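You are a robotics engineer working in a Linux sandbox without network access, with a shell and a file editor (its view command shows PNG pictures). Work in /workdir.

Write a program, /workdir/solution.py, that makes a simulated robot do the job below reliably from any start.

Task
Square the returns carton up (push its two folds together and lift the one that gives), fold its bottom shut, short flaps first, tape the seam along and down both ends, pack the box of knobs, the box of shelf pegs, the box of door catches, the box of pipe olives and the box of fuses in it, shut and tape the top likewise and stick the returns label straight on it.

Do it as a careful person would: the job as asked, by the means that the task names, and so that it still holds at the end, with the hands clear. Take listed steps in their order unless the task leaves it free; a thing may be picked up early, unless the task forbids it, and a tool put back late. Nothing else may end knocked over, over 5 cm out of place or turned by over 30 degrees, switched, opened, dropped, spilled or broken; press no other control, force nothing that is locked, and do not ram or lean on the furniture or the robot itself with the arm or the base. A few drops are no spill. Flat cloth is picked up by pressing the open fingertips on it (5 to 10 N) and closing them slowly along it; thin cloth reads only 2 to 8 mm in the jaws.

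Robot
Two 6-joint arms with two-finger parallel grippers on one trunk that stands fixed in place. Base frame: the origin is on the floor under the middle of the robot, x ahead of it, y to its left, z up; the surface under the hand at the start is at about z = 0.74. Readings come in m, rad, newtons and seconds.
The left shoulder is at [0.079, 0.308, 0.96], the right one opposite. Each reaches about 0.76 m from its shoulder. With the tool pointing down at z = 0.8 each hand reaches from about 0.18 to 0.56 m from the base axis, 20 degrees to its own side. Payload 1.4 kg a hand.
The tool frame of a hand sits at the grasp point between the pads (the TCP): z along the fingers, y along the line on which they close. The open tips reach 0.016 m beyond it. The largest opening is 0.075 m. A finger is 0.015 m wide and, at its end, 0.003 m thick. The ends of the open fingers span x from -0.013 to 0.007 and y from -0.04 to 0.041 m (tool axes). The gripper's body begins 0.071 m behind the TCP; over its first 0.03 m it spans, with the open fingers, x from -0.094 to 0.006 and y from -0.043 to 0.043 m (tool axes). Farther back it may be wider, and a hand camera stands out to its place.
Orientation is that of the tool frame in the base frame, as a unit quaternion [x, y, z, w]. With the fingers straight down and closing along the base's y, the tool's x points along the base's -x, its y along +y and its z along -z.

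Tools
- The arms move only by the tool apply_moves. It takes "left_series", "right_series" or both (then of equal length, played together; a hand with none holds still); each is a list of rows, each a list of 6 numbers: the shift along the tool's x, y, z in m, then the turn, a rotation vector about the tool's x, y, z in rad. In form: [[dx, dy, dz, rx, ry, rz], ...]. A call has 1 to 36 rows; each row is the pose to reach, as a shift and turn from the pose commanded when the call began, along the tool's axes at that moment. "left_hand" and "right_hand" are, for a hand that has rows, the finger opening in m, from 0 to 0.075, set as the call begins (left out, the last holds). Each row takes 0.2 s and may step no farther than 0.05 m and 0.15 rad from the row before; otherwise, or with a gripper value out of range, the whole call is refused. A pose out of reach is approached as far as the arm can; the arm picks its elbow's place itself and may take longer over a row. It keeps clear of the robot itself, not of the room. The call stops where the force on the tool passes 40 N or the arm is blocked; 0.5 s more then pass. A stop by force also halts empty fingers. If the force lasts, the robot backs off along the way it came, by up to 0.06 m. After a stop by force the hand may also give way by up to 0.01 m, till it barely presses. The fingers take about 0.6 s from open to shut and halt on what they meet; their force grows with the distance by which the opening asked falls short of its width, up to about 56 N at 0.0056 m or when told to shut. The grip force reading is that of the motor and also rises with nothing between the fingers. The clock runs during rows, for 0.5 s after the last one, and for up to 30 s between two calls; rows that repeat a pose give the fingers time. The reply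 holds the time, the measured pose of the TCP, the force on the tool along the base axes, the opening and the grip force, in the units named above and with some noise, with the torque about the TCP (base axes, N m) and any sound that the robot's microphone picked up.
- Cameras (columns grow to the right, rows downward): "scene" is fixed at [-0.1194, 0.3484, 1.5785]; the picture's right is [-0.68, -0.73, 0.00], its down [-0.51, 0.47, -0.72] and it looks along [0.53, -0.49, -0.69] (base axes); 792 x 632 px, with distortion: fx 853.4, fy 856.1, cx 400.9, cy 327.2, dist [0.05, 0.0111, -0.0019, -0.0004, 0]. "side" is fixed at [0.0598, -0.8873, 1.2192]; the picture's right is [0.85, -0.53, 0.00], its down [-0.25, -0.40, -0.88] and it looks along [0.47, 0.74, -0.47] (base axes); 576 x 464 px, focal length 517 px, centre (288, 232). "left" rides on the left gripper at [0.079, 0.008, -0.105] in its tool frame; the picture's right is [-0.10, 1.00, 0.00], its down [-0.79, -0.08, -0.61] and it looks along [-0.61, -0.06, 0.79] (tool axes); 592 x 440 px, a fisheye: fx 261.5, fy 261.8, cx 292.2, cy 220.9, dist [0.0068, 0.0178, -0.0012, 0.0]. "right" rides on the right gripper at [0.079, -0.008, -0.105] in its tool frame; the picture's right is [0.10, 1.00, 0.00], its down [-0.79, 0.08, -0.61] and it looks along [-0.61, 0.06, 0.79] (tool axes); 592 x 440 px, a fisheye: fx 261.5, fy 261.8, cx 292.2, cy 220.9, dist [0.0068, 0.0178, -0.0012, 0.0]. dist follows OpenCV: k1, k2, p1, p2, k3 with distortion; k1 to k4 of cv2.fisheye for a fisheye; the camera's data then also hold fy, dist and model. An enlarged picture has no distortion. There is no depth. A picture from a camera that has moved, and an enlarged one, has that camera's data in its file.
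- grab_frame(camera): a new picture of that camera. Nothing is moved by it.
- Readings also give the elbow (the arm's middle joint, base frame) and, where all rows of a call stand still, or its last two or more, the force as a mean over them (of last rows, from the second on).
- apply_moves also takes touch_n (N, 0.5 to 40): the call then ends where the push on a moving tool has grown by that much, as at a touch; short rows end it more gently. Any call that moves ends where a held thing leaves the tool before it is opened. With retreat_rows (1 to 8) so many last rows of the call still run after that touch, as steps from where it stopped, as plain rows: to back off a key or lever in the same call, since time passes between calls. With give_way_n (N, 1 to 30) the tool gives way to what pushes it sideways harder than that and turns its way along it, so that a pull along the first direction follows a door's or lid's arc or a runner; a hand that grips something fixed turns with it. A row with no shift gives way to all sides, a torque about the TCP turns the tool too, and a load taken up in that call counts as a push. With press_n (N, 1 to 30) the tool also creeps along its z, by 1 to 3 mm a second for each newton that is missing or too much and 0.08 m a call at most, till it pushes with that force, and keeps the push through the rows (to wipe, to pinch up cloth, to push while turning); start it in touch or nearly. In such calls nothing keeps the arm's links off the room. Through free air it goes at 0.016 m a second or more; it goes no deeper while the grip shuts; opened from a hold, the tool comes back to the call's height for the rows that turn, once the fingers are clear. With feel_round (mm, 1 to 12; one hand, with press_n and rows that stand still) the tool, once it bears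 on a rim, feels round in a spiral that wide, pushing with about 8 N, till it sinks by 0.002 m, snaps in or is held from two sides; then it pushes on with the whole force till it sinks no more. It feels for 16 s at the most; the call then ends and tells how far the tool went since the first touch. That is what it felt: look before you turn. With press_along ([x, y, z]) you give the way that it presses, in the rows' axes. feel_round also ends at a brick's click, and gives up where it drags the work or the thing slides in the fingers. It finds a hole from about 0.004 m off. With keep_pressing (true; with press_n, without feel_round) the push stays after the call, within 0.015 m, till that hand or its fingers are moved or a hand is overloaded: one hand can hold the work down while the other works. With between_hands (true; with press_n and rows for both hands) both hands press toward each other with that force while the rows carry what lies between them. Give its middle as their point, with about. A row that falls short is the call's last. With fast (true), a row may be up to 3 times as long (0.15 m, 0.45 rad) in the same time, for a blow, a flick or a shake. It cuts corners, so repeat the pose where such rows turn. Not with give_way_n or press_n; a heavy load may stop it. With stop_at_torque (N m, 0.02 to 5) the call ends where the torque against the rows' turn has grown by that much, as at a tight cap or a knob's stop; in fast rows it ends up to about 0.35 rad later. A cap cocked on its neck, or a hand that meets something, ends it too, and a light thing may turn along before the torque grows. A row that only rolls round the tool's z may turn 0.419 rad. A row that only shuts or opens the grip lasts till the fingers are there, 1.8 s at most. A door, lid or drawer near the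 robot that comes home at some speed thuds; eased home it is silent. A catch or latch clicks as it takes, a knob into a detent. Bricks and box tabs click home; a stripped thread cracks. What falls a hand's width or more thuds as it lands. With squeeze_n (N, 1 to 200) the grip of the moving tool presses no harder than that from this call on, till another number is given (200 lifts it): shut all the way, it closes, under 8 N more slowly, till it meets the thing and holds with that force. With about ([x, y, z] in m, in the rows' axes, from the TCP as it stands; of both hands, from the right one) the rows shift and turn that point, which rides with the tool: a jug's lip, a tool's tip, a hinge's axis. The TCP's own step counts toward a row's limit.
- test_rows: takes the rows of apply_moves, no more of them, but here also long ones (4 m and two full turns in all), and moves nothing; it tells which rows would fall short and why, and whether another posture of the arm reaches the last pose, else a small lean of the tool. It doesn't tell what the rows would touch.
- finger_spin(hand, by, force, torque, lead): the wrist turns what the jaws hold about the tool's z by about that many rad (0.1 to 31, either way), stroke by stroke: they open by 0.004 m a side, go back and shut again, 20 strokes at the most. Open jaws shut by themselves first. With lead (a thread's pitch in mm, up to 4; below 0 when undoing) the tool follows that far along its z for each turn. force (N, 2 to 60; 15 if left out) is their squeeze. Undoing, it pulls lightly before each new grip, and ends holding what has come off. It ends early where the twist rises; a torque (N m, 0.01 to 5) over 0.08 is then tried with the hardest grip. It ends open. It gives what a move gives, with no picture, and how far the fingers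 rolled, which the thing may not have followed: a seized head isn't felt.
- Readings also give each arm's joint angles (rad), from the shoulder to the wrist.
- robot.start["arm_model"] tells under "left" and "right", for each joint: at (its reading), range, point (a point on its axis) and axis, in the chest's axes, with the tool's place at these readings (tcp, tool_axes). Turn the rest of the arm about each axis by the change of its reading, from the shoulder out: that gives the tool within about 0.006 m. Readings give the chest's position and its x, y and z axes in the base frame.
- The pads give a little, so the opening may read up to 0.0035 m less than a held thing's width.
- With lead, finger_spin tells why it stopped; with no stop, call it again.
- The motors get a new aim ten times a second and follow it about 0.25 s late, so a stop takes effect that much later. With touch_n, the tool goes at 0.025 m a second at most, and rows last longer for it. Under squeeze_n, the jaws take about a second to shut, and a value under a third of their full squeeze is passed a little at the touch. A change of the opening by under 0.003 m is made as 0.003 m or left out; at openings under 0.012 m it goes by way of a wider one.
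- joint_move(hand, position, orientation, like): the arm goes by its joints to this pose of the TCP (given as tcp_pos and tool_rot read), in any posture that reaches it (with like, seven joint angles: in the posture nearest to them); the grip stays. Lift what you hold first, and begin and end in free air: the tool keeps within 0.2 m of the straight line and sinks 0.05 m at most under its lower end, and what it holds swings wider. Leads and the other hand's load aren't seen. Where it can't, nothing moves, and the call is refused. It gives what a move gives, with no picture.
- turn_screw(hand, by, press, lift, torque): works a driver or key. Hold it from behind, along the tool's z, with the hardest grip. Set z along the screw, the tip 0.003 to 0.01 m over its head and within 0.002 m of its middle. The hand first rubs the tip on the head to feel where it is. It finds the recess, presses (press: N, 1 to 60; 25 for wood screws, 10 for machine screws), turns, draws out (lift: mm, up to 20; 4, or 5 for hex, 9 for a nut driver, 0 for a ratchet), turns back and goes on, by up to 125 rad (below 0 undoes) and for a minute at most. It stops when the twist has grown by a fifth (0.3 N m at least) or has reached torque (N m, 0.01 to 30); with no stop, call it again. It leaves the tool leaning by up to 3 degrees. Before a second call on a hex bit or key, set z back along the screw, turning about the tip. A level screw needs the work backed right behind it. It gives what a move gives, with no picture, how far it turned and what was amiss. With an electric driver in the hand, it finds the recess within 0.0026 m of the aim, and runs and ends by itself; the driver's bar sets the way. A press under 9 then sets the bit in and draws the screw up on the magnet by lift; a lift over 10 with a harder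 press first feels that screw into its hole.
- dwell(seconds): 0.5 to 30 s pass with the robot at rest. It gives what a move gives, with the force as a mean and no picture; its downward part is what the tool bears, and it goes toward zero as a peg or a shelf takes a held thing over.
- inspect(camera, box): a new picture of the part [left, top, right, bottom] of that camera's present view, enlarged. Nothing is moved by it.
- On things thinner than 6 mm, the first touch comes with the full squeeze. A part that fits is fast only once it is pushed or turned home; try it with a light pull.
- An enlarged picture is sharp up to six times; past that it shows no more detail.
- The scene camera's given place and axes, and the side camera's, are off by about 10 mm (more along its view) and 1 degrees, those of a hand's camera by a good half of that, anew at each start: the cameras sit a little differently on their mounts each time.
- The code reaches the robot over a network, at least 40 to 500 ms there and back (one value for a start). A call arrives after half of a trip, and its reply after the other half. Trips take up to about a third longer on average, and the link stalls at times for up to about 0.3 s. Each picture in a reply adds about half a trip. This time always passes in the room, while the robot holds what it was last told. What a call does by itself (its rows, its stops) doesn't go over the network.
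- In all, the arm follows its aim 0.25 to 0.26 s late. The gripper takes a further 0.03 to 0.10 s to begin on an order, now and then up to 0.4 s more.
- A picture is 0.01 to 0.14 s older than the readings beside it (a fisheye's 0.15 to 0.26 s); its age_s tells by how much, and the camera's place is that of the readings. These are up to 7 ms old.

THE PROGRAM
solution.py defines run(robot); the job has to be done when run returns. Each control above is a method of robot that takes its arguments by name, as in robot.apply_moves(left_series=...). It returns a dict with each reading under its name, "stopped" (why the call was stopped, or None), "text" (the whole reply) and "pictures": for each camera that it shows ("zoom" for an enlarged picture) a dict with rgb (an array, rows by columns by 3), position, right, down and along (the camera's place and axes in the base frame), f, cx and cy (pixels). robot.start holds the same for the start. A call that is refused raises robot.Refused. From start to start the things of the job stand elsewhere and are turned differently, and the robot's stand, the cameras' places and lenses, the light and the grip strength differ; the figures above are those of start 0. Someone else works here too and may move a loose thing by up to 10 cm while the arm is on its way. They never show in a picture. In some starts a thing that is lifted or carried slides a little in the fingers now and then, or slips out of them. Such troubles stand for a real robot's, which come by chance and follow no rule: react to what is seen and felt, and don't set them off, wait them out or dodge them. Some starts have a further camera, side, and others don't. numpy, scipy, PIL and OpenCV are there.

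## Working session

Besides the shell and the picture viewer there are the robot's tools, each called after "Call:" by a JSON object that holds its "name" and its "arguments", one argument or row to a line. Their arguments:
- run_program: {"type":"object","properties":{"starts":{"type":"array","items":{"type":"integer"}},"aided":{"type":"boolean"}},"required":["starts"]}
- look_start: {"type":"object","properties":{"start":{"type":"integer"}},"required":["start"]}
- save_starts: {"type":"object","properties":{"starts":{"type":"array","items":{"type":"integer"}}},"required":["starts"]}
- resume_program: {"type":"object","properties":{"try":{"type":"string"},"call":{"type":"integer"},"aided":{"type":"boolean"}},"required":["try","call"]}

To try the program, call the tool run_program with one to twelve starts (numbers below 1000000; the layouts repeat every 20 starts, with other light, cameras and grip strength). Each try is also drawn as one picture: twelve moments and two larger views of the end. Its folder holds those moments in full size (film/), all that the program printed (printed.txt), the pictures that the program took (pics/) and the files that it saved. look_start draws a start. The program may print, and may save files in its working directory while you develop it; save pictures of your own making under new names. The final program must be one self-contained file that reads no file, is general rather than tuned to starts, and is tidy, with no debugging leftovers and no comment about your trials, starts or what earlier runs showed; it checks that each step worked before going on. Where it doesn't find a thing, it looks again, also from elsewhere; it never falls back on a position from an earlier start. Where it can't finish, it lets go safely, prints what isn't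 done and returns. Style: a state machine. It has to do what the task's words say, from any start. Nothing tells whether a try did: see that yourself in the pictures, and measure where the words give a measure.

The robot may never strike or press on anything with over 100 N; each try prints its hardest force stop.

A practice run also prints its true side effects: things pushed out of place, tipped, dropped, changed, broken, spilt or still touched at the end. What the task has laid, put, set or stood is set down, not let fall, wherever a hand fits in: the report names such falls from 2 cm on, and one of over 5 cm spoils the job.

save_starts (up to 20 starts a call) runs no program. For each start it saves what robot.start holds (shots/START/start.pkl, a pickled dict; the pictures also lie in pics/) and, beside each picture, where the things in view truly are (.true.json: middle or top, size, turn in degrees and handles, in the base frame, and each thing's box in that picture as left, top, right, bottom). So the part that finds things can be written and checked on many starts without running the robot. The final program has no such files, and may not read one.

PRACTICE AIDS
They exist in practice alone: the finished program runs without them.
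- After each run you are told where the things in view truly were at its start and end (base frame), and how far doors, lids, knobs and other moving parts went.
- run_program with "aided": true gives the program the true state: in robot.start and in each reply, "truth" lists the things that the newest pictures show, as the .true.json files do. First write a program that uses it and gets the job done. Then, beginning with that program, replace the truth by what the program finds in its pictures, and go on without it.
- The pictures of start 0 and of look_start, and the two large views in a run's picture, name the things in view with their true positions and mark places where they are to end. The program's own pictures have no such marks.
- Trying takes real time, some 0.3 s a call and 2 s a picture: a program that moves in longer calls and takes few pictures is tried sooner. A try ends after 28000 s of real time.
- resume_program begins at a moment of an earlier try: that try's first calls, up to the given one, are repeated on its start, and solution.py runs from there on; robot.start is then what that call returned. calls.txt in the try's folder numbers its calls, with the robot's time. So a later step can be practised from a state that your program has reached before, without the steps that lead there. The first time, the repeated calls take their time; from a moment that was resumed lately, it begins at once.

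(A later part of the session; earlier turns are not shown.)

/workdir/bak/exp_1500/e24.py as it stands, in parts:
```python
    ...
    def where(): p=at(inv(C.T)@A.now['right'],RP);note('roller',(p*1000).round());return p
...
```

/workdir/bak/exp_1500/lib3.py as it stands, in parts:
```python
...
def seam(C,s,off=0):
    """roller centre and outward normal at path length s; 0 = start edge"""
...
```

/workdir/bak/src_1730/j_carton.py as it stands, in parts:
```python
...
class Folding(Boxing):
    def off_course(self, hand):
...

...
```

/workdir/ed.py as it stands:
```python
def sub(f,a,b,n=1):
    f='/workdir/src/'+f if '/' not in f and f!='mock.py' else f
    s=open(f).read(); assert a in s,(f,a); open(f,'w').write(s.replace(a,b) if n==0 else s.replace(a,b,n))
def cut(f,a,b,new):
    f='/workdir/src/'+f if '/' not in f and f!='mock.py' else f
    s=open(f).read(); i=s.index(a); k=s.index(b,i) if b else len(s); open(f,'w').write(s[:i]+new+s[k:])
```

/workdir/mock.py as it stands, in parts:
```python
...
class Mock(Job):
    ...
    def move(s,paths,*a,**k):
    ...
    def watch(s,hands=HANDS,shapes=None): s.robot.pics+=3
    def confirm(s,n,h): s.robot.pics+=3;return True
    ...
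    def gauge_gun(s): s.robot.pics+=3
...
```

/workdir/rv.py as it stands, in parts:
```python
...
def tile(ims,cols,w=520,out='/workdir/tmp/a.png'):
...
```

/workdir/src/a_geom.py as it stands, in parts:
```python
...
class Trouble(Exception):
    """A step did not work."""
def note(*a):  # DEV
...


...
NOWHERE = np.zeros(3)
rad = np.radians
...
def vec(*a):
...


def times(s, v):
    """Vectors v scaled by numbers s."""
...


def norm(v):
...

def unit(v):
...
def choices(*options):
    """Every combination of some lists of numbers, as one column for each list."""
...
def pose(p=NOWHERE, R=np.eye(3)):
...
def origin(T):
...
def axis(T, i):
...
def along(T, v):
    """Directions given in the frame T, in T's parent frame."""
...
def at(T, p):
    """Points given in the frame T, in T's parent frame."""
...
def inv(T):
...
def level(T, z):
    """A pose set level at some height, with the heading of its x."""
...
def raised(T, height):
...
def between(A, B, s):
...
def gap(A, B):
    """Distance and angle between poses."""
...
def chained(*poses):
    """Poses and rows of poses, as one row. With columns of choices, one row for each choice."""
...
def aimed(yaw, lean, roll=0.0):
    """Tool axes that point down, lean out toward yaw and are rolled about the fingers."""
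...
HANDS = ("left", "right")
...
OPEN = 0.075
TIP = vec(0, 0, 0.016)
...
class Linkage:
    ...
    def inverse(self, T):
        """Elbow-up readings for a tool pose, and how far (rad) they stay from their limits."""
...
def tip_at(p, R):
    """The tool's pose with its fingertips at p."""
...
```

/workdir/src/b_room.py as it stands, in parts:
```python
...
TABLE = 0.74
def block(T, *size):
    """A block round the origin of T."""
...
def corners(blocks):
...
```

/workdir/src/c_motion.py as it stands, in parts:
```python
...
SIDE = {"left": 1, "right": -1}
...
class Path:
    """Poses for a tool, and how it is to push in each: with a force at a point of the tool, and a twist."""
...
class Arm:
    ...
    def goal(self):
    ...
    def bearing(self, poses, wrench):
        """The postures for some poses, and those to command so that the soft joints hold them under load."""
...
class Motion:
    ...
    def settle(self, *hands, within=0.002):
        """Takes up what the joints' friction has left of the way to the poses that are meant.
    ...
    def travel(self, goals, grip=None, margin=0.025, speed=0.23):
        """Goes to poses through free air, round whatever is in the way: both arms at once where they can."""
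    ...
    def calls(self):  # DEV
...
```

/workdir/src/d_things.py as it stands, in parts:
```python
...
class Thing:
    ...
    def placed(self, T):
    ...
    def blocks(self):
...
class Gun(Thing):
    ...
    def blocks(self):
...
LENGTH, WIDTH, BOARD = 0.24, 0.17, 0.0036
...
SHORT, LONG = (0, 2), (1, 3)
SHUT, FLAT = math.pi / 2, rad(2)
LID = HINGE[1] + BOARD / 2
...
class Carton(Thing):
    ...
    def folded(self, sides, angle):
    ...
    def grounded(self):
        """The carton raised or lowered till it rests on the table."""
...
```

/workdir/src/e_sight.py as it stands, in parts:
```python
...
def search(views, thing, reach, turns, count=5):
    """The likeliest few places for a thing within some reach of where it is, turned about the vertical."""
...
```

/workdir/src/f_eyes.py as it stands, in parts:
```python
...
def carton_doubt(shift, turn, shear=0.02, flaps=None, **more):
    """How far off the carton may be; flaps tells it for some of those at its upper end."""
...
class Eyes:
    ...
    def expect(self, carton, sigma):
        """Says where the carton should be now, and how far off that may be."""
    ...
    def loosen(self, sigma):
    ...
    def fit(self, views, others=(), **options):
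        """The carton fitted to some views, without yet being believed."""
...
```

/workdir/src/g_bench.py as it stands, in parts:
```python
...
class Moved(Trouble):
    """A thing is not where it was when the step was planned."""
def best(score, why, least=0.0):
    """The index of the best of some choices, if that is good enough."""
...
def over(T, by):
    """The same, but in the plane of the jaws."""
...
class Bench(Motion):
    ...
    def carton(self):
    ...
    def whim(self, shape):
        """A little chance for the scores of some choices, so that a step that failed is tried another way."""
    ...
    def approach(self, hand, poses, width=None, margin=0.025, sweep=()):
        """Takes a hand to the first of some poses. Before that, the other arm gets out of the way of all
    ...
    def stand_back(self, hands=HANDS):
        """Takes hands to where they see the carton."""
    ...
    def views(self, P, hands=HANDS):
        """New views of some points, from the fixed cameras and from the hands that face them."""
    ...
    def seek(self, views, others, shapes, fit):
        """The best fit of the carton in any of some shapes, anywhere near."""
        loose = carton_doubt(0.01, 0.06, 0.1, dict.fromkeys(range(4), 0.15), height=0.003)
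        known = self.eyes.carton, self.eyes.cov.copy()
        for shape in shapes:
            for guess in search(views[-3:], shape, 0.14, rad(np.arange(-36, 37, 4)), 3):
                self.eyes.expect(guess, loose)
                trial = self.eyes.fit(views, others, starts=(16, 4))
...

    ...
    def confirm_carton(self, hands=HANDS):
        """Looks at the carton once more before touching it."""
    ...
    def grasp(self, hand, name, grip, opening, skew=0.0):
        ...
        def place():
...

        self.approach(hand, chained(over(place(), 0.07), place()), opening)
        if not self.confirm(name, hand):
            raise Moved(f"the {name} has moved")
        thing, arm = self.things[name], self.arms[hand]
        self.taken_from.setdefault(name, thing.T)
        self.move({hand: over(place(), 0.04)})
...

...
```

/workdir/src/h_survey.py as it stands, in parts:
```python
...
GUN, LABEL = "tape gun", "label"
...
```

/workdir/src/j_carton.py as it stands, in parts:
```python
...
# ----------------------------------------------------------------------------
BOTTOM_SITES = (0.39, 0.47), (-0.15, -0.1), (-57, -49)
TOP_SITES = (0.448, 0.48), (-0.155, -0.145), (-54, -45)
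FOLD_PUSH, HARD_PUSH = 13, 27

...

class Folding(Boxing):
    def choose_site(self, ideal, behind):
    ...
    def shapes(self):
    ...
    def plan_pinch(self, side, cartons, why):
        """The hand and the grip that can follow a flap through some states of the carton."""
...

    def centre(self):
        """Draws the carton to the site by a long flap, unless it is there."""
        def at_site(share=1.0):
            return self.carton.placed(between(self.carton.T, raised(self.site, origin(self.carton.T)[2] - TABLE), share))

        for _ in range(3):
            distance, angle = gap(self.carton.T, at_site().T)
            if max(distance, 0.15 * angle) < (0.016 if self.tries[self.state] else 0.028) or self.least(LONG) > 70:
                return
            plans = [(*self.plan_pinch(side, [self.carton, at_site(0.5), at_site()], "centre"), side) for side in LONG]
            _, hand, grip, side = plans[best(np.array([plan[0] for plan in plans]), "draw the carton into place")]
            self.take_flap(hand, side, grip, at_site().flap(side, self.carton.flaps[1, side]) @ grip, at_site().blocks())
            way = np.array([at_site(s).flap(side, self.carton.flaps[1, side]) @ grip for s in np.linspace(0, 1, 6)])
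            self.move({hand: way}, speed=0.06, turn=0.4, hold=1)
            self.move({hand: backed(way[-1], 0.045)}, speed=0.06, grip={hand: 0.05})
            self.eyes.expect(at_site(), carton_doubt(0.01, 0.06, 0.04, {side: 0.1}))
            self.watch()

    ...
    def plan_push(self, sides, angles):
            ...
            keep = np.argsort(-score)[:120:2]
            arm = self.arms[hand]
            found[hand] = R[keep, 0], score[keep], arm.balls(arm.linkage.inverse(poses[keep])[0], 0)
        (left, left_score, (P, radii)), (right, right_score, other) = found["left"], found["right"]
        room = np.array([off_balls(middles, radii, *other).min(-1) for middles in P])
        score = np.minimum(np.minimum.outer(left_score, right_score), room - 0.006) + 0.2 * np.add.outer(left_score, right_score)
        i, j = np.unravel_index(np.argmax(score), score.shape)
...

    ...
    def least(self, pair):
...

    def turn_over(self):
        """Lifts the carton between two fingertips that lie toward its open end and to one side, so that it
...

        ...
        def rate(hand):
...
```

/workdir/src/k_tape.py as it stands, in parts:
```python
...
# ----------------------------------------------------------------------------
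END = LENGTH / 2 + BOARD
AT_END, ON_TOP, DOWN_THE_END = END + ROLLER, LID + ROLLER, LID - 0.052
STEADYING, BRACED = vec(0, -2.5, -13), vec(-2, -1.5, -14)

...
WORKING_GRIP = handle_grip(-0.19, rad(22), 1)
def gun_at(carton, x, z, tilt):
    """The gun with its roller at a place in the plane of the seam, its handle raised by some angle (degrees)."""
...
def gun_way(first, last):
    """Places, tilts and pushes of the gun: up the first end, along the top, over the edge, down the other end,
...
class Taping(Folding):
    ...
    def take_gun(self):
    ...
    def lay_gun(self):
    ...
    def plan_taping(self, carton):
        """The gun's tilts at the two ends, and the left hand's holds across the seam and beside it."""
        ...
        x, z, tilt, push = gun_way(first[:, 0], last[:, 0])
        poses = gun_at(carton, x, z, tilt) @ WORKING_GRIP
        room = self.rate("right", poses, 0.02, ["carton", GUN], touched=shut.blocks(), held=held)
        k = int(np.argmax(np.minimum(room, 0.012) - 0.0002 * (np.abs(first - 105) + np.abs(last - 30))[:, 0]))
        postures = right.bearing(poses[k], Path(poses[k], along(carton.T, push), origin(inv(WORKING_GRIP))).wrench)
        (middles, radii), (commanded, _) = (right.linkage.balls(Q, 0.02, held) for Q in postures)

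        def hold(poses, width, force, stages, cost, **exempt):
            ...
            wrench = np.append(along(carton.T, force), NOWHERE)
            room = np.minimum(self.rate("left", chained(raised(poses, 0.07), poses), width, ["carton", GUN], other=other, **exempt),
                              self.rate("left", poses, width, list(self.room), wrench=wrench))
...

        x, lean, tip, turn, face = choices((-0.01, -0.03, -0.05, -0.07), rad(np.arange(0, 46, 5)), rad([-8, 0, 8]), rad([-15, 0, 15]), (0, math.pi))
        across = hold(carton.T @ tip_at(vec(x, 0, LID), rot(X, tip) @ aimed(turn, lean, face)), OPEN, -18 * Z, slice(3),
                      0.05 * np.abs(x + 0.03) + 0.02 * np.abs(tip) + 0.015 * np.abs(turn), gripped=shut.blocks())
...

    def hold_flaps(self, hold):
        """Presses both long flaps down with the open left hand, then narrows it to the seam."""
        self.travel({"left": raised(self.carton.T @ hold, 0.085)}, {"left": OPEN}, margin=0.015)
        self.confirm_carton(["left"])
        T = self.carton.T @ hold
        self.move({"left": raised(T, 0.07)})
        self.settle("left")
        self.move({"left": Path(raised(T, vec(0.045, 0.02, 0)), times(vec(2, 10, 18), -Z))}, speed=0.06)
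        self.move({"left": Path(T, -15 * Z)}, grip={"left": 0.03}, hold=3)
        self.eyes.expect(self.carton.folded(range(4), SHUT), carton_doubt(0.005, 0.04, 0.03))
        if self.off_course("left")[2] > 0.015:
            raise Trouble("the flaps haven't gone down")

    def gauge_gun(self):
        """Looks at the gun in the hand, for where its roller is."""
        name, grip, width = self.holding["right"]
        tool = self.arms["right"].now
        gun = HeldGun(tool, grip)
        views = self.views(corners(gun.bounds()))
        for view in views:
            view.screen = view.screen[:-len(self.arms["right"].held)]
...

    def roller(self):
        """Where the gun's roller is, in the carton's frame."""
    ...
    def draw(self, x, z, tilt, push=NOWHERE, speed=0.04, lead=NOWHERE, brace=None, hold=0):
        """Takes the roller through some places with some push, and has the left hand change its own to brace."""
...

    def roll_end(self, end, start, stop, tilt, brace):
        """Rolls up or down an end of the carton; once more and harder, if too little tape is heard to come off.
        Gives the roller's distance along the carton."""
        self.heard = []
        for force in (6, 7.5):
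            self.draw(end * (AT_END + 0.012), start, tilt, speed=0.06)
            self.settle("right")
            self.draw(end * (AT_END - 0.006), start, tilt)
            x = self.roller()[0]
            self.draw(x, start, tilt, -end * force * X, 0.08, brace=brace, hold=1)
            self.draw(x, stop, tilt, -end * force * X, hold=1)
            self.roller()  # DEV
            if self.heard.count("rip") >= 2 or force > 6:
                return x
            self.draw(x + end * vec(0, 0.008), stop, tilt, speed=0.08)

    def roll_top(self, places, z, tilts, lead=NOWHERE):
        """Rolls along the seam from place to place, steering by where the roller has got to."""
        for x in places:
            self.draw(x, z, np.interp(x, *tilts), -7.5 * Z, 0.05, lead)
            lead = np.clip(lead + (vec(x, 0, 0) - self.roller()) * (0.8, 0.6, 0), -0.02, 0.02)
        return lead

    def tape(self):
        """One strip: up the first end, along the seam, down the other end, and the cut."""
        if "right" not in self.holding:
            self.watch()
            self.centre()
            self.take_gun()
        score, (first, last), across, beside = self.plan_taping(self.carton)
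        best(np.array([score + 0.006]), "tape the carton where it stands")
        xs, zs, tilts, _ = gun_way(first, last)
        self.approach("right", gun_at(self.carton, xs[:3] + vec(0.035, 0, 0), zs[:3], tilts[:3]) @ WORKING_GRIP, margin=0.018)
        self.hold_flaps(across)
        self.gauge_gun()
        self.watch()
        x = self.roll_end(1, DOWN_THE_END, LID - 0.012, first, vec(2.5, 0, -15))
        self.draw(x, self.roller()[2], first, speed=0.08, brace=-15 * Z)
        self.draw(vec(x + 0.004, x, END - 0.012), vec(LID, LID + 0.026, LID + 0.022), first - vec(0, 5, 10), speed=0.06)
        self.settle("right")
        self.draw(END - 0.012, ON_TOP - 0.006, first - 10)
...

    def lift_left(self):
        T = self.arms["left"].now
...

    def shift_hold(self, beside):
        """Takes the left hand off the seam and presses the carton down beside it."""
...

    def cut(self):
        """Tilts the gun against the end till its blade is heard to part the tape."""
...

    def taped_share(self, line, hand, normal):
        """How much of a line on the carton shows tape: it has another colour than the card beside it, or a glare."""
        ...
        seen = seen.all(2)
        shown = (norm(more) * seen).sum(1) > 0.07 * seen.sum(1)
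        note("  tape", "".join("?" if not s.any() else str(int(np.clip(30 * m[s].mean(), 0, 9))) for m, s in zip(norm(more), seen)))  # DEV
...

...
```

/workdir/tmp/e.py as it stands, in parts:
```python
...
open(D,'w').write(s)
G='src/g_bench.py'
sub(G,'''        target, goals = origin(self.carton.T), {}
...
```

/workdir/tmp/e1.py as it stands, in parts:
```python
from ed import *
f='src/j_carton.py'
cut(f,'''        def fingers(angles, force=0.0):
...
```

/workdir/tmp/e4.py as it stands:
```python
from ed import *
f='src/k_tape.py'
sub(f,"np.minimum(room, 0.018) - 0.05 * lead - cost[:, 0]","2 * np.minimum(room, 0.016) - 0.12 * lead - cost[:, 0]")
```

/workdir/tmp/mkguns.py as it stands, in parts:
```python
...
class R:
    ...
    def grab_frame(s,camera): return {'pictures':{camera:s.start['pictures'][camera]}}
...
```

```bash
cd /workdir && cp -r src bak/src_2240 && cat > tmp/e2.py <<'EOF'
from ed import *
f='src/j_carton.py'
sub(f,'BOTTOM_SITES = (0.39, 0.47), (-0.15, -0.1), (-57, -49)','BOTTOM_SITES = (0.42, 0.47), (-0.15, -0.11), (-53, -49)')
sub(f,'FOLD_PUSH, HARD_PUSH = 13, 27','FOLD_PUSH, HARD_PUSH, CLASP = 13, 27, 8.5\nEND = LENGTH / 2 + BOARD')
sub(f,'''class Folding(Boxing):''','''def end_finger(hand, R, lines, force=0.0, off=0.0):
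    """A closed hand on its end of a carton that lies along some lines: its poses and its push."""
    out = -SIDE[hand] * axis(lines, 0)
    return tip_at(origin(lines) + out * (END - 0.001 + off), R), force * (0.06 * Z - out)


class Folding(Boxing):''')
cut(f,'''    def centre(self):''','''            plans = [(*self.plan_pinch(side, [self.carton, at_site(0.5)''','''    def centre(self):
        """Draws the carton to the site by a long flap, or between two fingertips, unless it is there."""
        def at_site(share=1.0):
            return self.carton.placed(between(self.carton.T, raised(self.site, origin(self.carton.T)[2] - TABLE), share))

        def overhang(carton):
            return self.table[0][0] - corners(carton.blocks()[::3])[:, 0].min()

        for _ in range(3):
            distance, angle = gap(self.carton.T, at_site().T)
            if (max(distance, 0.15 * angle) < (0.016 if self.tries[self.state] else 0.028)
                    and overhang(self.carton) < max(0.035, overhang(at_site()) + 0.01)):
                return
            if self.least(LONG) > 70:
                self.slide(at_site())
                continue
''')
cut(f,'''    def turn_over(self):''',None,'''    def plan_clasp(self, lines):
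        """For each hand, the tool axes with which its fingertip can press on its end of the carton
        along some lines, and the worse of their scores."""
        R = aimed(*choices(rad(np.arange(-180, 180, 15)), rad(np.arange(20, 81, 10)), rad(np.arange(-180, 180, 30))))
        chosen, scores = {}, []
        for hand, arm in self.arms.items():
            room, strain = self.rate(hand, end_finger(hand, R, lines[[0, -1]], off=0.03)[0], but=["carton"]), 0.7
            for line in lines[:, None]:
                poses, push = end_finger(hand, R, line, CLASP)
                wrench = np.hstack([push, 0 * push])
                room = np.minimum(room, self.rate(hand, poses, but=["carton"], touched=[block(line[0], LENGTH + BOARD, 0.3, 0.3)], wrench=wrench))
                strain = np.maximum(strain, arm.strain(poses, arm.bearing(poses, wrench)[1])[:, 0])
            score = np.minimum(room, 0.012) + 0.01 * R[:, 0, :, 2] @ unit(push[0]) - 0.02 * strain + self.whim(len(R))
            k = int(np.argmax(np.where(room > 0, score, -1)))
            chosen[hand] = R[k, 0]
            scores.append(room[k])
            note("  clasp", hand, room[k].round(3), strain[k].round(2), R[k, 0, :, 2].round(2))  # DEV
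        return min(scores), chosen

    def clasp(self, R, line):
        """Presses a fingertip on each end of the carton, where a line in its frame comes out."""
        self.travel({hand: end_finger(hand, R[hand], self.carton.T @ line, off=0.03)[0] for hand in HANDS}, dict.fromkeys(HANDS, 0))
        self.confirm_carton()
        self.carry(R, self.carton.T @ line, 0, 0.01, speed=0.1)
        self.settle(*HANDS)
        self.carry(R, self.carton.T @ line, 0)
        self.carry(R, self.carton.T @ line)

    def carry(self, R, lines, force=CLASP, off=0.0, speed=0.05, hold=0):
        self.move({hand: Path(*end_finger(hand, R[hand], lines.reshape(-1, 4, 4), force, off)) for hand in HANDS}, speed, hold=hold)

    def unclasp(self, R, line, carton):
        self.carry(R, line, 0, 0.03, speed=0.06)
        self.eyes.expect(carton, carton_doubt(0.012, 0.06, 0.01, dict.fromkeys(range(4), 0.07)))
        self.stand_back()
        self.watch()

    def slide(self, goal):
        """Slides the shut carton over the table."""
        score, R = self.plan_clasp(between(self.carton.T, goal.T, vec(0, 0.5, 1)))
        best(np.array([score]), "slide the carton into place")
        self.clasp(R, pose())
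        self.carry(R, between(self.carton.T, goal.T, np.linspace(0, 1, 6)), hold=2)
        self.unclasp(R, goal.T, goal)

    def turn_over(self):
        """Lifts the carton between two fingertips that lie toward its open end, so that it swings round,
        carries it to the site and rolls it down onto its taped bottom. While it stands on its flaps,
        the fingertips lie a little to one side, so that it tips."""
        def lifting():
            start = self.carton.T @ pivot
            height = origin(start)[2]
            return level(start, height) @ pose(vec(0, way * vec(0, 0.015, 0.035, 0.05), vec(0, 0.37, 0.66, 1) * (TABLE + radius + 0.026 - height)))

        way = -1 if axis(self.carton.T, 2) @ axis(self.top_site, 1) > 0.5 else 1
        aside, up = 0.024 * (axis(self.carton.T, 2)[2] < -0.5), 0.041
        pivot, edge = pose((0, way * aside, up)), WIDTH / 2 + BOARD / 2
        radius, last = math.hypot(edge + aside, LID + up), math.atan2(edge + aside, LID + up)
        arc, radii = last * vec(-0.2, 0, 0.25, 0.5, 0.75, 1), radius + vec(0.024, 0.01, -0.003, -0.006, -0.006, -0.005)
        for farther in (0.015, 0, 0.03):
            down = self.top_site @ pose(vec(0, way * (radii * np.sin(arc) - edge) + farther * (way > 0), radii * np.cos(arc)))
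            down = chained(down, self.top_site @ pose((0, way * aside, LID + up - 0.004)))
            score, R = self.plan_clasp(chained(lifting()[[0, -1]], down[[0, 3, -2, -1]]))
            if score > 0.003:
                break
        best(np.array([score]), "turn the carton over")
        self.clasp(R, pivot)
        self.carry(R, lifting()[1:], speed=0.04, hold=4)
        self.hanging()  # DEV
        self.carry(R, between(lifting()[-1], down[0], vec(0.5, 1)), speed=0.06)
        self.hanging()  # DEV
        self.carry(R, down[1:], speed=0.045)
        self.unclasp(R, down[-1], self.carton.placed(self.top_site).grounded())

    def hanging(self):  # DEV
        os.makedirs("see", exist_ok=True); cv2.imwrite(f"see/{self.calls():04d}_hang.jpg", self.robot.grab_frame(camera="scene")["pictures"]["scene"]["rgb"][:, :, ::-1])  # DEV
''')

f='src/k_tape.py'
sub(f,'END = LENGTH / 2 + BOARD\n','')
sub(f,'STEADYING, BRACED = vec(0, -2.5, -13), vec(-2, -1.5, -14)','HOLDING, STEADYING, BRACED = vec(2, 0, -15), vec(0, -2.5, -13), vec(-2, -1.5, -14)')
sub(f,'''        poses = gun_at(carton, x, z, tilt) @ WORKING_GRIP
        room = self.rate("right", poses, 0.02, ["carton", GUN], touched=shut.blocks(), held=held)
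''','''        poses = gun_at(carton, x, z, tilt) @ WORKING_GRIP
        wrench = Path(poses, np.tile(along(carton.T, push), (len(poses), 1)), origin(inv(WORKING_GRIP))).wrench.reshape(len(poses), -1, 6)
        room = self.rate("right", poses, 0.02, ["carton", GUN], touched=shut.blocks(), held=held, wrench=wrench)
''')
sub(f,'np.minimum(room, 0.012) - 0.0002 * (np.abs(first - 105)','np.minimum(room, 0.015) - 0.0002 * (np.abs(first - 105)')
sub(f,'postures = right.bearing(poses[k], Path(poses[k], along(carton.T, push), origin(inv(WORKING_GRIP))).wrench)','postures = right.bearing(poses[k], wrench[k])')
sub(f,'chained(raised(poses, 0.07), poses), width, ["carton", GUN], other=other','chained(raised(poses, 0.073), poses), width, ["carton", GUN], other=other')
sub(f,'OPEN, -18 * Z, slice(3),','OPEN, 1.2 * HOLDING, slice(3),')
cut(f,'''    def hold_flaps(self, hold):''','''    def gauge_gun(self):''','''    def hold_flaps(self, hold):
        """Presses both long flaps down with the open left hand, then narrows it to the seam."""
        self.travel({"left": raised(self.carton.T @ hold, 0.072)}, {"left": OPEN}, margin=0.015)
        self.confirm_carton(["left"])
        T, push = self.carton.T @ hold, along(self.carton.T, HOLDING)
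        self.move({"left": raised(T, 0.066)})
        self.settle("left")
        self.move({"left": Path(raised(T, vec(0.045, 0.02, 0)), times(vec(0.13, 0.67, 1.2), push))}, speed=0.06)
        if self.off_course("left")[2] > 0.018:
            raise Trouble("the flaps haven't gone down")
        self.eyes.expect(self.carton.folded(range(4), SHUT), carton_doubt(0.006, 0.04, 0.03, dict.fromkeys(LONG, 0.05)))
        self.watch(["left"])
        aside = abs(at(inv(self.carton.T) @ self.arms["left"].now, TIP)[1])
        note("  hold aside", round(aside, 4))  # DEV
        if aside > 0.016:
            raise Trouble("the left hand has slid off the seam")
        self.move({"left": Path(T, push)}, grip={"left": 0.028 + 1.6 * aside}, hold=3)
        self.eyes.expect(self.carton.folded(range(4), SHUT), carton_doubt(0.004, 0.03, 0.02))

''')
cut(f,'''    def roll_end(self, end, start, stop, tilt, brace):''','''    def lift_left(self):''','''    def roll_end(self, end, start, stop, tilt, brace):
        """Rolls up or down an end of the carton; again, if the roller slips over the edge or too little tape
        is heard to come off. Gives the roller's distance along the carton."""
        for attempt, force in enumerate((6, 6.5, 7)):
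            self.heard = []
            self.draw(end * (AT_END + 0.012), start, tilt, speed=0.06)
            self.settle("right")
            self.draw(end * (AT_END - 0.006), start, tilt)
            x, lead = self.roller()[0], NOWHERE
            for share in (0.5, 1):
                self.draw(x, start, tilt, -end * share * force * X, 0.08, lead, brace)
                there = self.roller()
                lead = -min(2 * max(there[2] - start, 0), 0.025) * Z
                if abs(there[0] - x) > 0.02:
                    start -= 0.005 * (start > stop)
                    break
            else:
                self.draw(x, stop, tilt, -end * force * X, lead=lead * (start < stop), hold=1)
                there = self.roller()
                if abs(there[0] - x) < 0.02 and (self.heard.count("rip") >= 2 or attempt):
                    return x
            clear = there[2] + 0.012 * (there[2] > LID)
            self.draw(vec(there[0], end * (AT_END + 0.012)), clear, tilt, speed=0.08)
        raise Trouble("the roller doesn't stay on the carton's end")

    def roll_top(self, start, places, z, tilts, lead=NOWHERE):
        """Presses the roller on the seam, rolls it from place to place, steering by where it has got to,
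        and eases it off."""
        self.draw(start, z, np.interp(start, *tilts), vec(-1, 0, -8), 0.08, lead * Y, hold=1)
        for x in places:
            self.draw(x, z, np.interp(x, *tilts), -7.5 * Z, 0.05, lead)
            there = self.roller()
            lead = np.clip(lead + (vec(x, 0, 0) - there) * (0.8, 0.6, 0), -0.02, 0.02)
            if abs(there[0] - x) > 0.045 or abs(there[1]) > 0.03 or there[2] < z - 0.025:
                raise Trouble("the roller has left the seam")
        self.draw(there[0], z, np.interp(x, *tilts), speed=0.08)
        return lead

    def start_strip(self, first, on_top):
        """Tapes up the first end and over the edge. Gives the roller's height on the top, and its lead there."""
        self.gauge_gun()
        self.watch()
        x = self.roll_end(1, DOWN_THE_END, LID - 0.012, first, HOLDING + 0.5 * X)
        self.draw(x, self.roller()[2], first, speed=0.08, brace=HOLDING - X)
        self.heard = []
        self.draw(vec(x + 0.004, x, END - 0.012), vec(LID, LID + 0.026, LID + 0.022), first - vec(0, 5, 10), speed=0.06)
        self.settle("right")
        self.draw(END - 0.012, ON_TOP - 0.006, first - 10)
        z = min(self.roller()[2], ON_TOP - 0.002)
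        lead = self.roll_top(END - 0.012, (0.085, 0.062), z, on_top)
        if "rip" not in self.heard:
            raise Trouble("no tape comes off on the seam")
        return z, lead

    def tape(self):
        """One strip: up the first end, along the seam, down the other end, and the cut."""
        if "right" not in self.holding:
            self.watch()
            self.centre()
            self.take_gun()
        score, (first, last), across, beside = self.plan_taping(self.carton)
        best(np.array([score + 0.006]), "tape the carton where it stands")
        xs, zs, tilts, _ = gun_way(first, last)
        self.approach("right", gun_at(self.carton, xs[:3] + vec(0.035, 0, 0), zs[:3], tilts[:3]) @ WORKING_GRIP, margin=0.018)
        unheld, on_top = self.carton, (xs[4:0:-1], tilts[4:0:-1])
        try:
            self.hold_flaps(across)
            z, lead = self.start_strip(first, on_top)
        except Trouble:
            self.eyes.expect(unheld.placed(self.carton.T), carton_doubt(0.004, 0.03))
            self.room["carton"] = self.carton.blocks()
            raise
        self.shift_hold(beside)
        self.roll_top(self.roller()[0] + 0.005, (0.025, -0.015, -0.055, -0.085, -0.1, xs[4]), z, on_top, lead)
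        self.eyes.loosen(carton_doubt(0.003, 0.02))
        self.watch(["left"])
        self.draw(xs[5:7], z + vec(0.008, 0), last, speed=0.06)
        x = self.roll_end(-1, z - 0.023, DOWN_THE_END, last, BRACED)
        self.cut(x)
        self.draw(x - vec(0, 0.03), DOWN_THE_END, 55, speed=0.08, brace=STEADYING)
        self.lift_left()
        self.stand_back(["left"])
        self.draw(x - 0.035, LID + 0.04, 55, speed=0.12)
        self.lay_gun()

''')
cut(f,'''    def cut(self):''','''    def taped_share''','''    def cut(self, x):
        """Tilts the gun against the end till its blade is heard to part the tape."""
        self.heard = []
        for tilt, force in ((45, 4), (56, 5), (66, 6), (75, 6)):
            there = self.roller()[0]
            if "snap" in self.heard:
                return
            if there > x + 0.03:
                raise Trouble("the roller has slipped off the carton's end")
            self.draw(there, DOWN_THE_END, tilt, force * X, speed=0.05)

''')
sub(f,'shown = (norm(more) * seen).sum(1) > 0.07 * seen.sum(1)','shown = (norm(more) * seen).sum(1) > 0.1 * seen.sum(1)')
f='src/g_bench.py'
cut(f,'''        for shape in shapes:
            for guess in search(views[-3:], shape, 0.14''','''                self.eyes.expect(guess, loose)''','''        for shape, reach, turn in [(shape, 0.14, 36) for shape in shapes] + [(shapes[0], 0.2, 88)]:
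            if turn > 36 and fit.share > 0.6:
                break
            for guess in search(views[-3:], shape, reach, rad(np.arange(-turn, turn + 1, 4)), 3):
''')
sub(f,'''        if not self.confirm(name, hand):
            raise Moved(f"the {name} has moved")
        thing, arm = self.things[name], self.arms[hand]
''','''        arm = self.arms[hand]
        if not self.confirm(name, hand) or arm.linkage.inverse(over(place(), vec(0.04, 0)))[1].min() < 0:
            raise Moved(f"the {name} isn't where it was thought to be")
        thing = self.things[name]
''')
EOF
./py tmp/e2.py && ./mk.sh "TRIES=3" && grep -n "def expect" -A12 src/f_eyes.py; grep -n "grab_frame\|def grab" mock.py | head; SEED=1 ./allmock.sh 2>&1 | tail -24
```

```text
98:    def expect(self, carton, sigma):
99-        """Says where the carton should be now, and how far off that may be."""
100-        self.carton = carton
101-        self.cov[CARTON], self.cov[:, CARTON] = 0, 0
102-        self.cov[CARTON, CARTON] = np.diag(sigma ** 2)
103-        self.motion.room["carton"] = carton.blocks()
104-
105-    def loosen(self, sigma):
106-        self.cov[CARTON, CARTON] += np.diag(sigma ** 2)
107-
108-    def fit(self, views, others=(), **options):
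109-        """The carton fitted to some views, without yet being believed."""
110-        M = np.zeros((6 * len(views) + 15, len(self.cov)))
  File "<string>", line 2597, in hanging
AttributeError: 'Robot' object has no attribute 'grab_frame'

18 Traceback (most recent call last):
  File "/workdir/mock.py", line 78, in main
    try: j.run()
         ~~~~~^^
  File "<string>", line 3088, in run
  File "<string>", line 3125, in turn
  File "<string>", line 2590, in turn_over
  File "<string>", line 2597, in hanging
AttributeError: 'Robot' object has no attribute 'grab_frame'

19 Traceback (most recent call last):
  File "/workdir/mock.py", line 78, in main
    try: j.run()
         ~~~~~^^
  File "<string>", line 3088, in run
  File "<string>", line 3125, in turn
  File "<string>", line 2590, in turn_over
  File "<string>", line 2597, in hanging
AttributeError: 'Robot' object has no attribute 'grab_frame'

   mem 367
```

```bash
cd /workdir && sed -n 1,90p mock.py | cut -c1-220; cat allmock.sh
```

```text
"""Planning dry run with fake vision: python3 mock.py START... (uses src/)"""
import sys,os,glob,time,traceback
sys.path.insert(0,'/workdir')
import devlib as D
exec(''.join(open(f).read() for f in sorted(glob.glob('/workdir/src/*.py'))))
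LEFT=[.33,.23,.31,.33,.28,.32,.27,.39,.29,.37,.32,.42,.22,.37,.28,.32,.32,.40,.33,.32]
class Refused(Exception): pass
class Robot:
    Refused=Refused
    def __init__(s,i): s.start=D.start(i);s._n=1;s.t=0;s.pics=0
    def dwell(s,seconds): s.t+=seconds
    def apply_moves(s,**k):
        n=max(len(k.get(h+'_series',[])) for h in HANDS);assert 0<n<=36;s._n+=1;s.t+=0.2*n+0.8
        for h in HANDS:
            if h+'_hand' in k:
                w=k[h+'_hand'];assert 0<=w<=0.075;s.job.arms[h].width=w if w>0 else s.job.between
        return {'stopped':None,'time_s':s.t}
class Mock(Job):
    between=0.0004
    def read(s,r):
        s.reply=r
        for a in s.arms.values():
            a.readings=(a.meant+a.linkage.give*a.sent)/(1+a.linkage.give)
            spare=np.minimum(a.meant-JOINT_LOW,JOINT_HIGH-a.meant).min()
            if spare<0.0: note('!!! limit',a.hand,a.meant.round(2))
        s.heard+=['snap','rip']
        return r
    def move(s,paths,*a,**k):
        for h,p in paths.items():
            P=p.poses if isinstance(p,Path) else np.reshape(p,(-1,4,4));m=s.arms[h].linkage.inverse(P)[1].min()
            if m<0.0: note('!!! REACH',h,round(m,2),traceback.extract_stack()[-2].name,traceback.extract_stack()[-2].lineno)
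        return Job.move(s,paths,*a,**k)
    def trace(s,*a): pass
    def show(s,*a): pass
    def checkpoint(s):
        note(f'=== {s.state.name} t={s.robot.t:.0f} calls {s.robot._n} pics {s.robot.pics} cpu {time.time()-s.t0:.0f}');return s.state.name in STOP
    def survey(s):
        T=D.truth(s.i);c=T['returns carton'];R=rot(Z,rad(c['yaw']))@rot(X,SHUT)
        s.eyes.expect(Carton(pose(vec(*c['centre'][:2],0.7436)+R@heading(FLAT)*0.085,R),FLAT),np.zeros(15))
        g=GUNS[s.i];front=g['table'][0][0];left=LEFT[s.i]
        s.table=(front,0.9),(left-1.18,left)
        s.room['card']=g['card'] or [block(lying(front+0.45,-0.38,TABLE,0)@pose(R=rot(Y,rad(12)))@pose((0.1,0,0.16)),0.2,0.46,0.36)]
        for n in BOXES:
            t=T['box of '+n];s.enter(n,Box(n).placed(lying(*t['centre'],rad(t['yaw']))))
        t=T['returns label'];s.enter(LABEL,Label().placed(lying(*t['centre'],rad(t['yaw']+90))))
        s.enter(GUN,Gun().placed(g['gun']));s.robot.t+=45;s.robot.pics+=18
        rng=np.random.default_rng(s.i+int(os.environ.get('SEED',0))*100)
        for h in HANDS:
            C=arm_covariance(h)
            if 'SEED' in os.environ: E=pickle.load(open('/workdir/tmp/errors.pkl','rb'));s.eyes.errors[SPAN[h]]=rng.multivariate_normal(E.mean(0),1.7*np.cov(E.T));note('errors',h,(s.eyes.errors[SPAN[h]][[0,8,9,10]]*(1000
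            else: s.eyes.errors[SPAN[h]]+=C[0]/C[0,0]*float(os.environ.get('SHIFT',0))
        s.eyes.correct_arms()
    def watch(s,hands=HANDS,shapes=None): s.robot.pics+=3
    def confirm(s,n,h): s.robot.pics+=3;return True
    def grasp(s,hand,name,grip,*a):
        s.between=np.abs(axis(grip,1))@(2*s.things[name].bounds()[0][1]);Job.grasp(s,hand,name,grip,*a);s.between=0.0004
    def pinch(s,h): s.between=0.003;Job.pinch(s,h);s.between=0.0004
    def check_packed(s,n): s.look_inside.__func__ and s.face('right',corners(s.things[n].placed(s.carton.T@s.packed[n]).blocks())[1::2],Z,0.97);s.robot.pics+=1
    def gauge_gun(s): s.robot.pics+=3
    def check_tape(s):
        for h,p,n in(('right',vec(0,0,LID),Z),('right',vec(END,0,0.03),X),('left',vec(-END,0,0.03),-X)): s.face(h,at(s.carton.T,p)[None],along(s.carton.T,n),0.7)
        return True
    def check_label(s,side): pass
    def gauge_label(s):
        s.face("right", at(s.label_place(s.label_plan[1]), vec((-0.03, 0.01, 0.05), 0, 0.06)), Z, 0.92);s.arms['left'].let_go()
        e=origin(s.arms['right'].goal@HAND_CAMERA)-origin(s.label_place(s.label_plan[1]));note('  label eye',norm(e).round(2),unit(e)[2].round(2));return pose()
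    def recover(s):
        tb=traceback.extract_tb(sys.exc_info()[2]);print(' > '.join(f.name for f in tb[1:]));pickle.dump(plain(s),open('fail.pkl','wb'))
        s.tries[s.state]=99
GUNS=pickle.load(open('/workdir/tmp/guns.pkl','rb'))
TRIES=4
def main():
    global STOP
    STOP=os.environ.get('STOP','').split()
    for i in map(int,sys.argv[1:]):
        os.makedirs(f'/workdir/tmp/mock/{i}',exist_ok=True);os.chdir(f'/workdir/tmp/mock/{i}');os.system('rm -f trace.txt')
        r=Robot(i);j=Mock(r);r.job=j;j.i=i;j.t0=time.time();print(i,end=' ')
        try: j.run()
        except Exception: print(traceback.format_exc()[-600:])
        import resource;print('   mem',resource.getrusage(0).ru_maxrss//1000) if i%10==9 else 0;sys.stdout.flush()

def plot(j,extra=(),S=520):
    im=np.full((int(.75*S),int(1.0*S),3),255,np.uint8)
    def px(P): return np.stack([(0.45-P[...,1])*S,(0.85-P[...,0])*S],-1).round().astype(np.int32)
    def poly(b,c,fill=False):
        h=cv2.convexHull(px(corners([b])))
        cv2.fillConvexPoly(im,h,c) if fill else cv2.polylines(im,[h],True,c,1,cv2.LINE_AA)
    (f,_),(r,l)=j.table;poly(block(pose(((f+.9)/2,(r+l)/2,0)),.9-f,l-r,1),(225,240,250),True)
    for h in HANDS: cv2.circle(im,tuple(px(SHOULDER[h]).tolist()),int(.48*S),(170,170,170),1)
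    col={'knobs':(160,0,130),'shelf pegs':(0,150,0),'door catches':(0,120,255),'pipe olives':(220,80,0),'fuses':(0,200,220)}
#!/bin/bash
cd /workdir; export OMP_NUM_THREADS=1 OPENBLAS_NUM_THREADS=1
(python3 mock.py $(seq 0 9) > tmp/s_a.txt 2>&1 & python3 mock.py $(seq 10 19) > tmp/s_b.txt 2>&1; wait); cat tmp/s_a.txt tmp/s_b.txt | grep -v "^Not done" | cut -c1-200
```

```bash
cd /workdir && sed -i 's/    def gauge_gun(s): s.robot.pics+=3/    def hanging(s): pass\n    def gauge_gun(s): s.robot.pics+=3/' mock.py && sed -i 's/^            self.room\["carton"\] = self.carton.blocks()\n            raise//' src/k_tape.py && ./py - <<'EOF'
from ed import *
sub('src/k_tape.py','''            self.room["carton"] = self.carton.blocks()
            raise''','''            raise''')
EOF
SEED=1 ./allmock.sh 2>&1 | tail -24; grep -h "clasp" tmp/mock/*/trace.txt | sort | awk '{print $2,$3,$4}' | uniq -c | sort -k4 | tail -30 | column -c 200; grep "!!!" tmp/mock/*/trace.txt | cut -c1-100 | head -20
```

```text
0 The carton is packed, taped and labelled.
1 The carton is packed, taped and labelled.
2 The carton is packed, taped and labelled.
3 The carton is packed, taped and labelled.
4 The carton is packed, taped and labelled.
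5 The carton is packed, taped and labelled.
6 The carton is packed, taped and labelled.
7 The carton is packed, taped and labelled.
8 The carton is packed, taped and labelled.
9 The carton is packed, taped and labelled.
   mem 382
10 The carton is packed, taped and labelled.
11 The carton is packed, taped and labelled.
12 The carton is packed, taped and labelled.
13 The carton is packed, taped and labelled.
14 The carton is packed, taped and labelled.
15 The carton is packed, taped and labelled.
16 The carton is packed, taped and labelled.
17 The carton is packed, taped and labelled.
18 The carton is packed, taped and labelled.
19 The carton is packed, taped and labelled.
   mem 382bash: column: command not found
```

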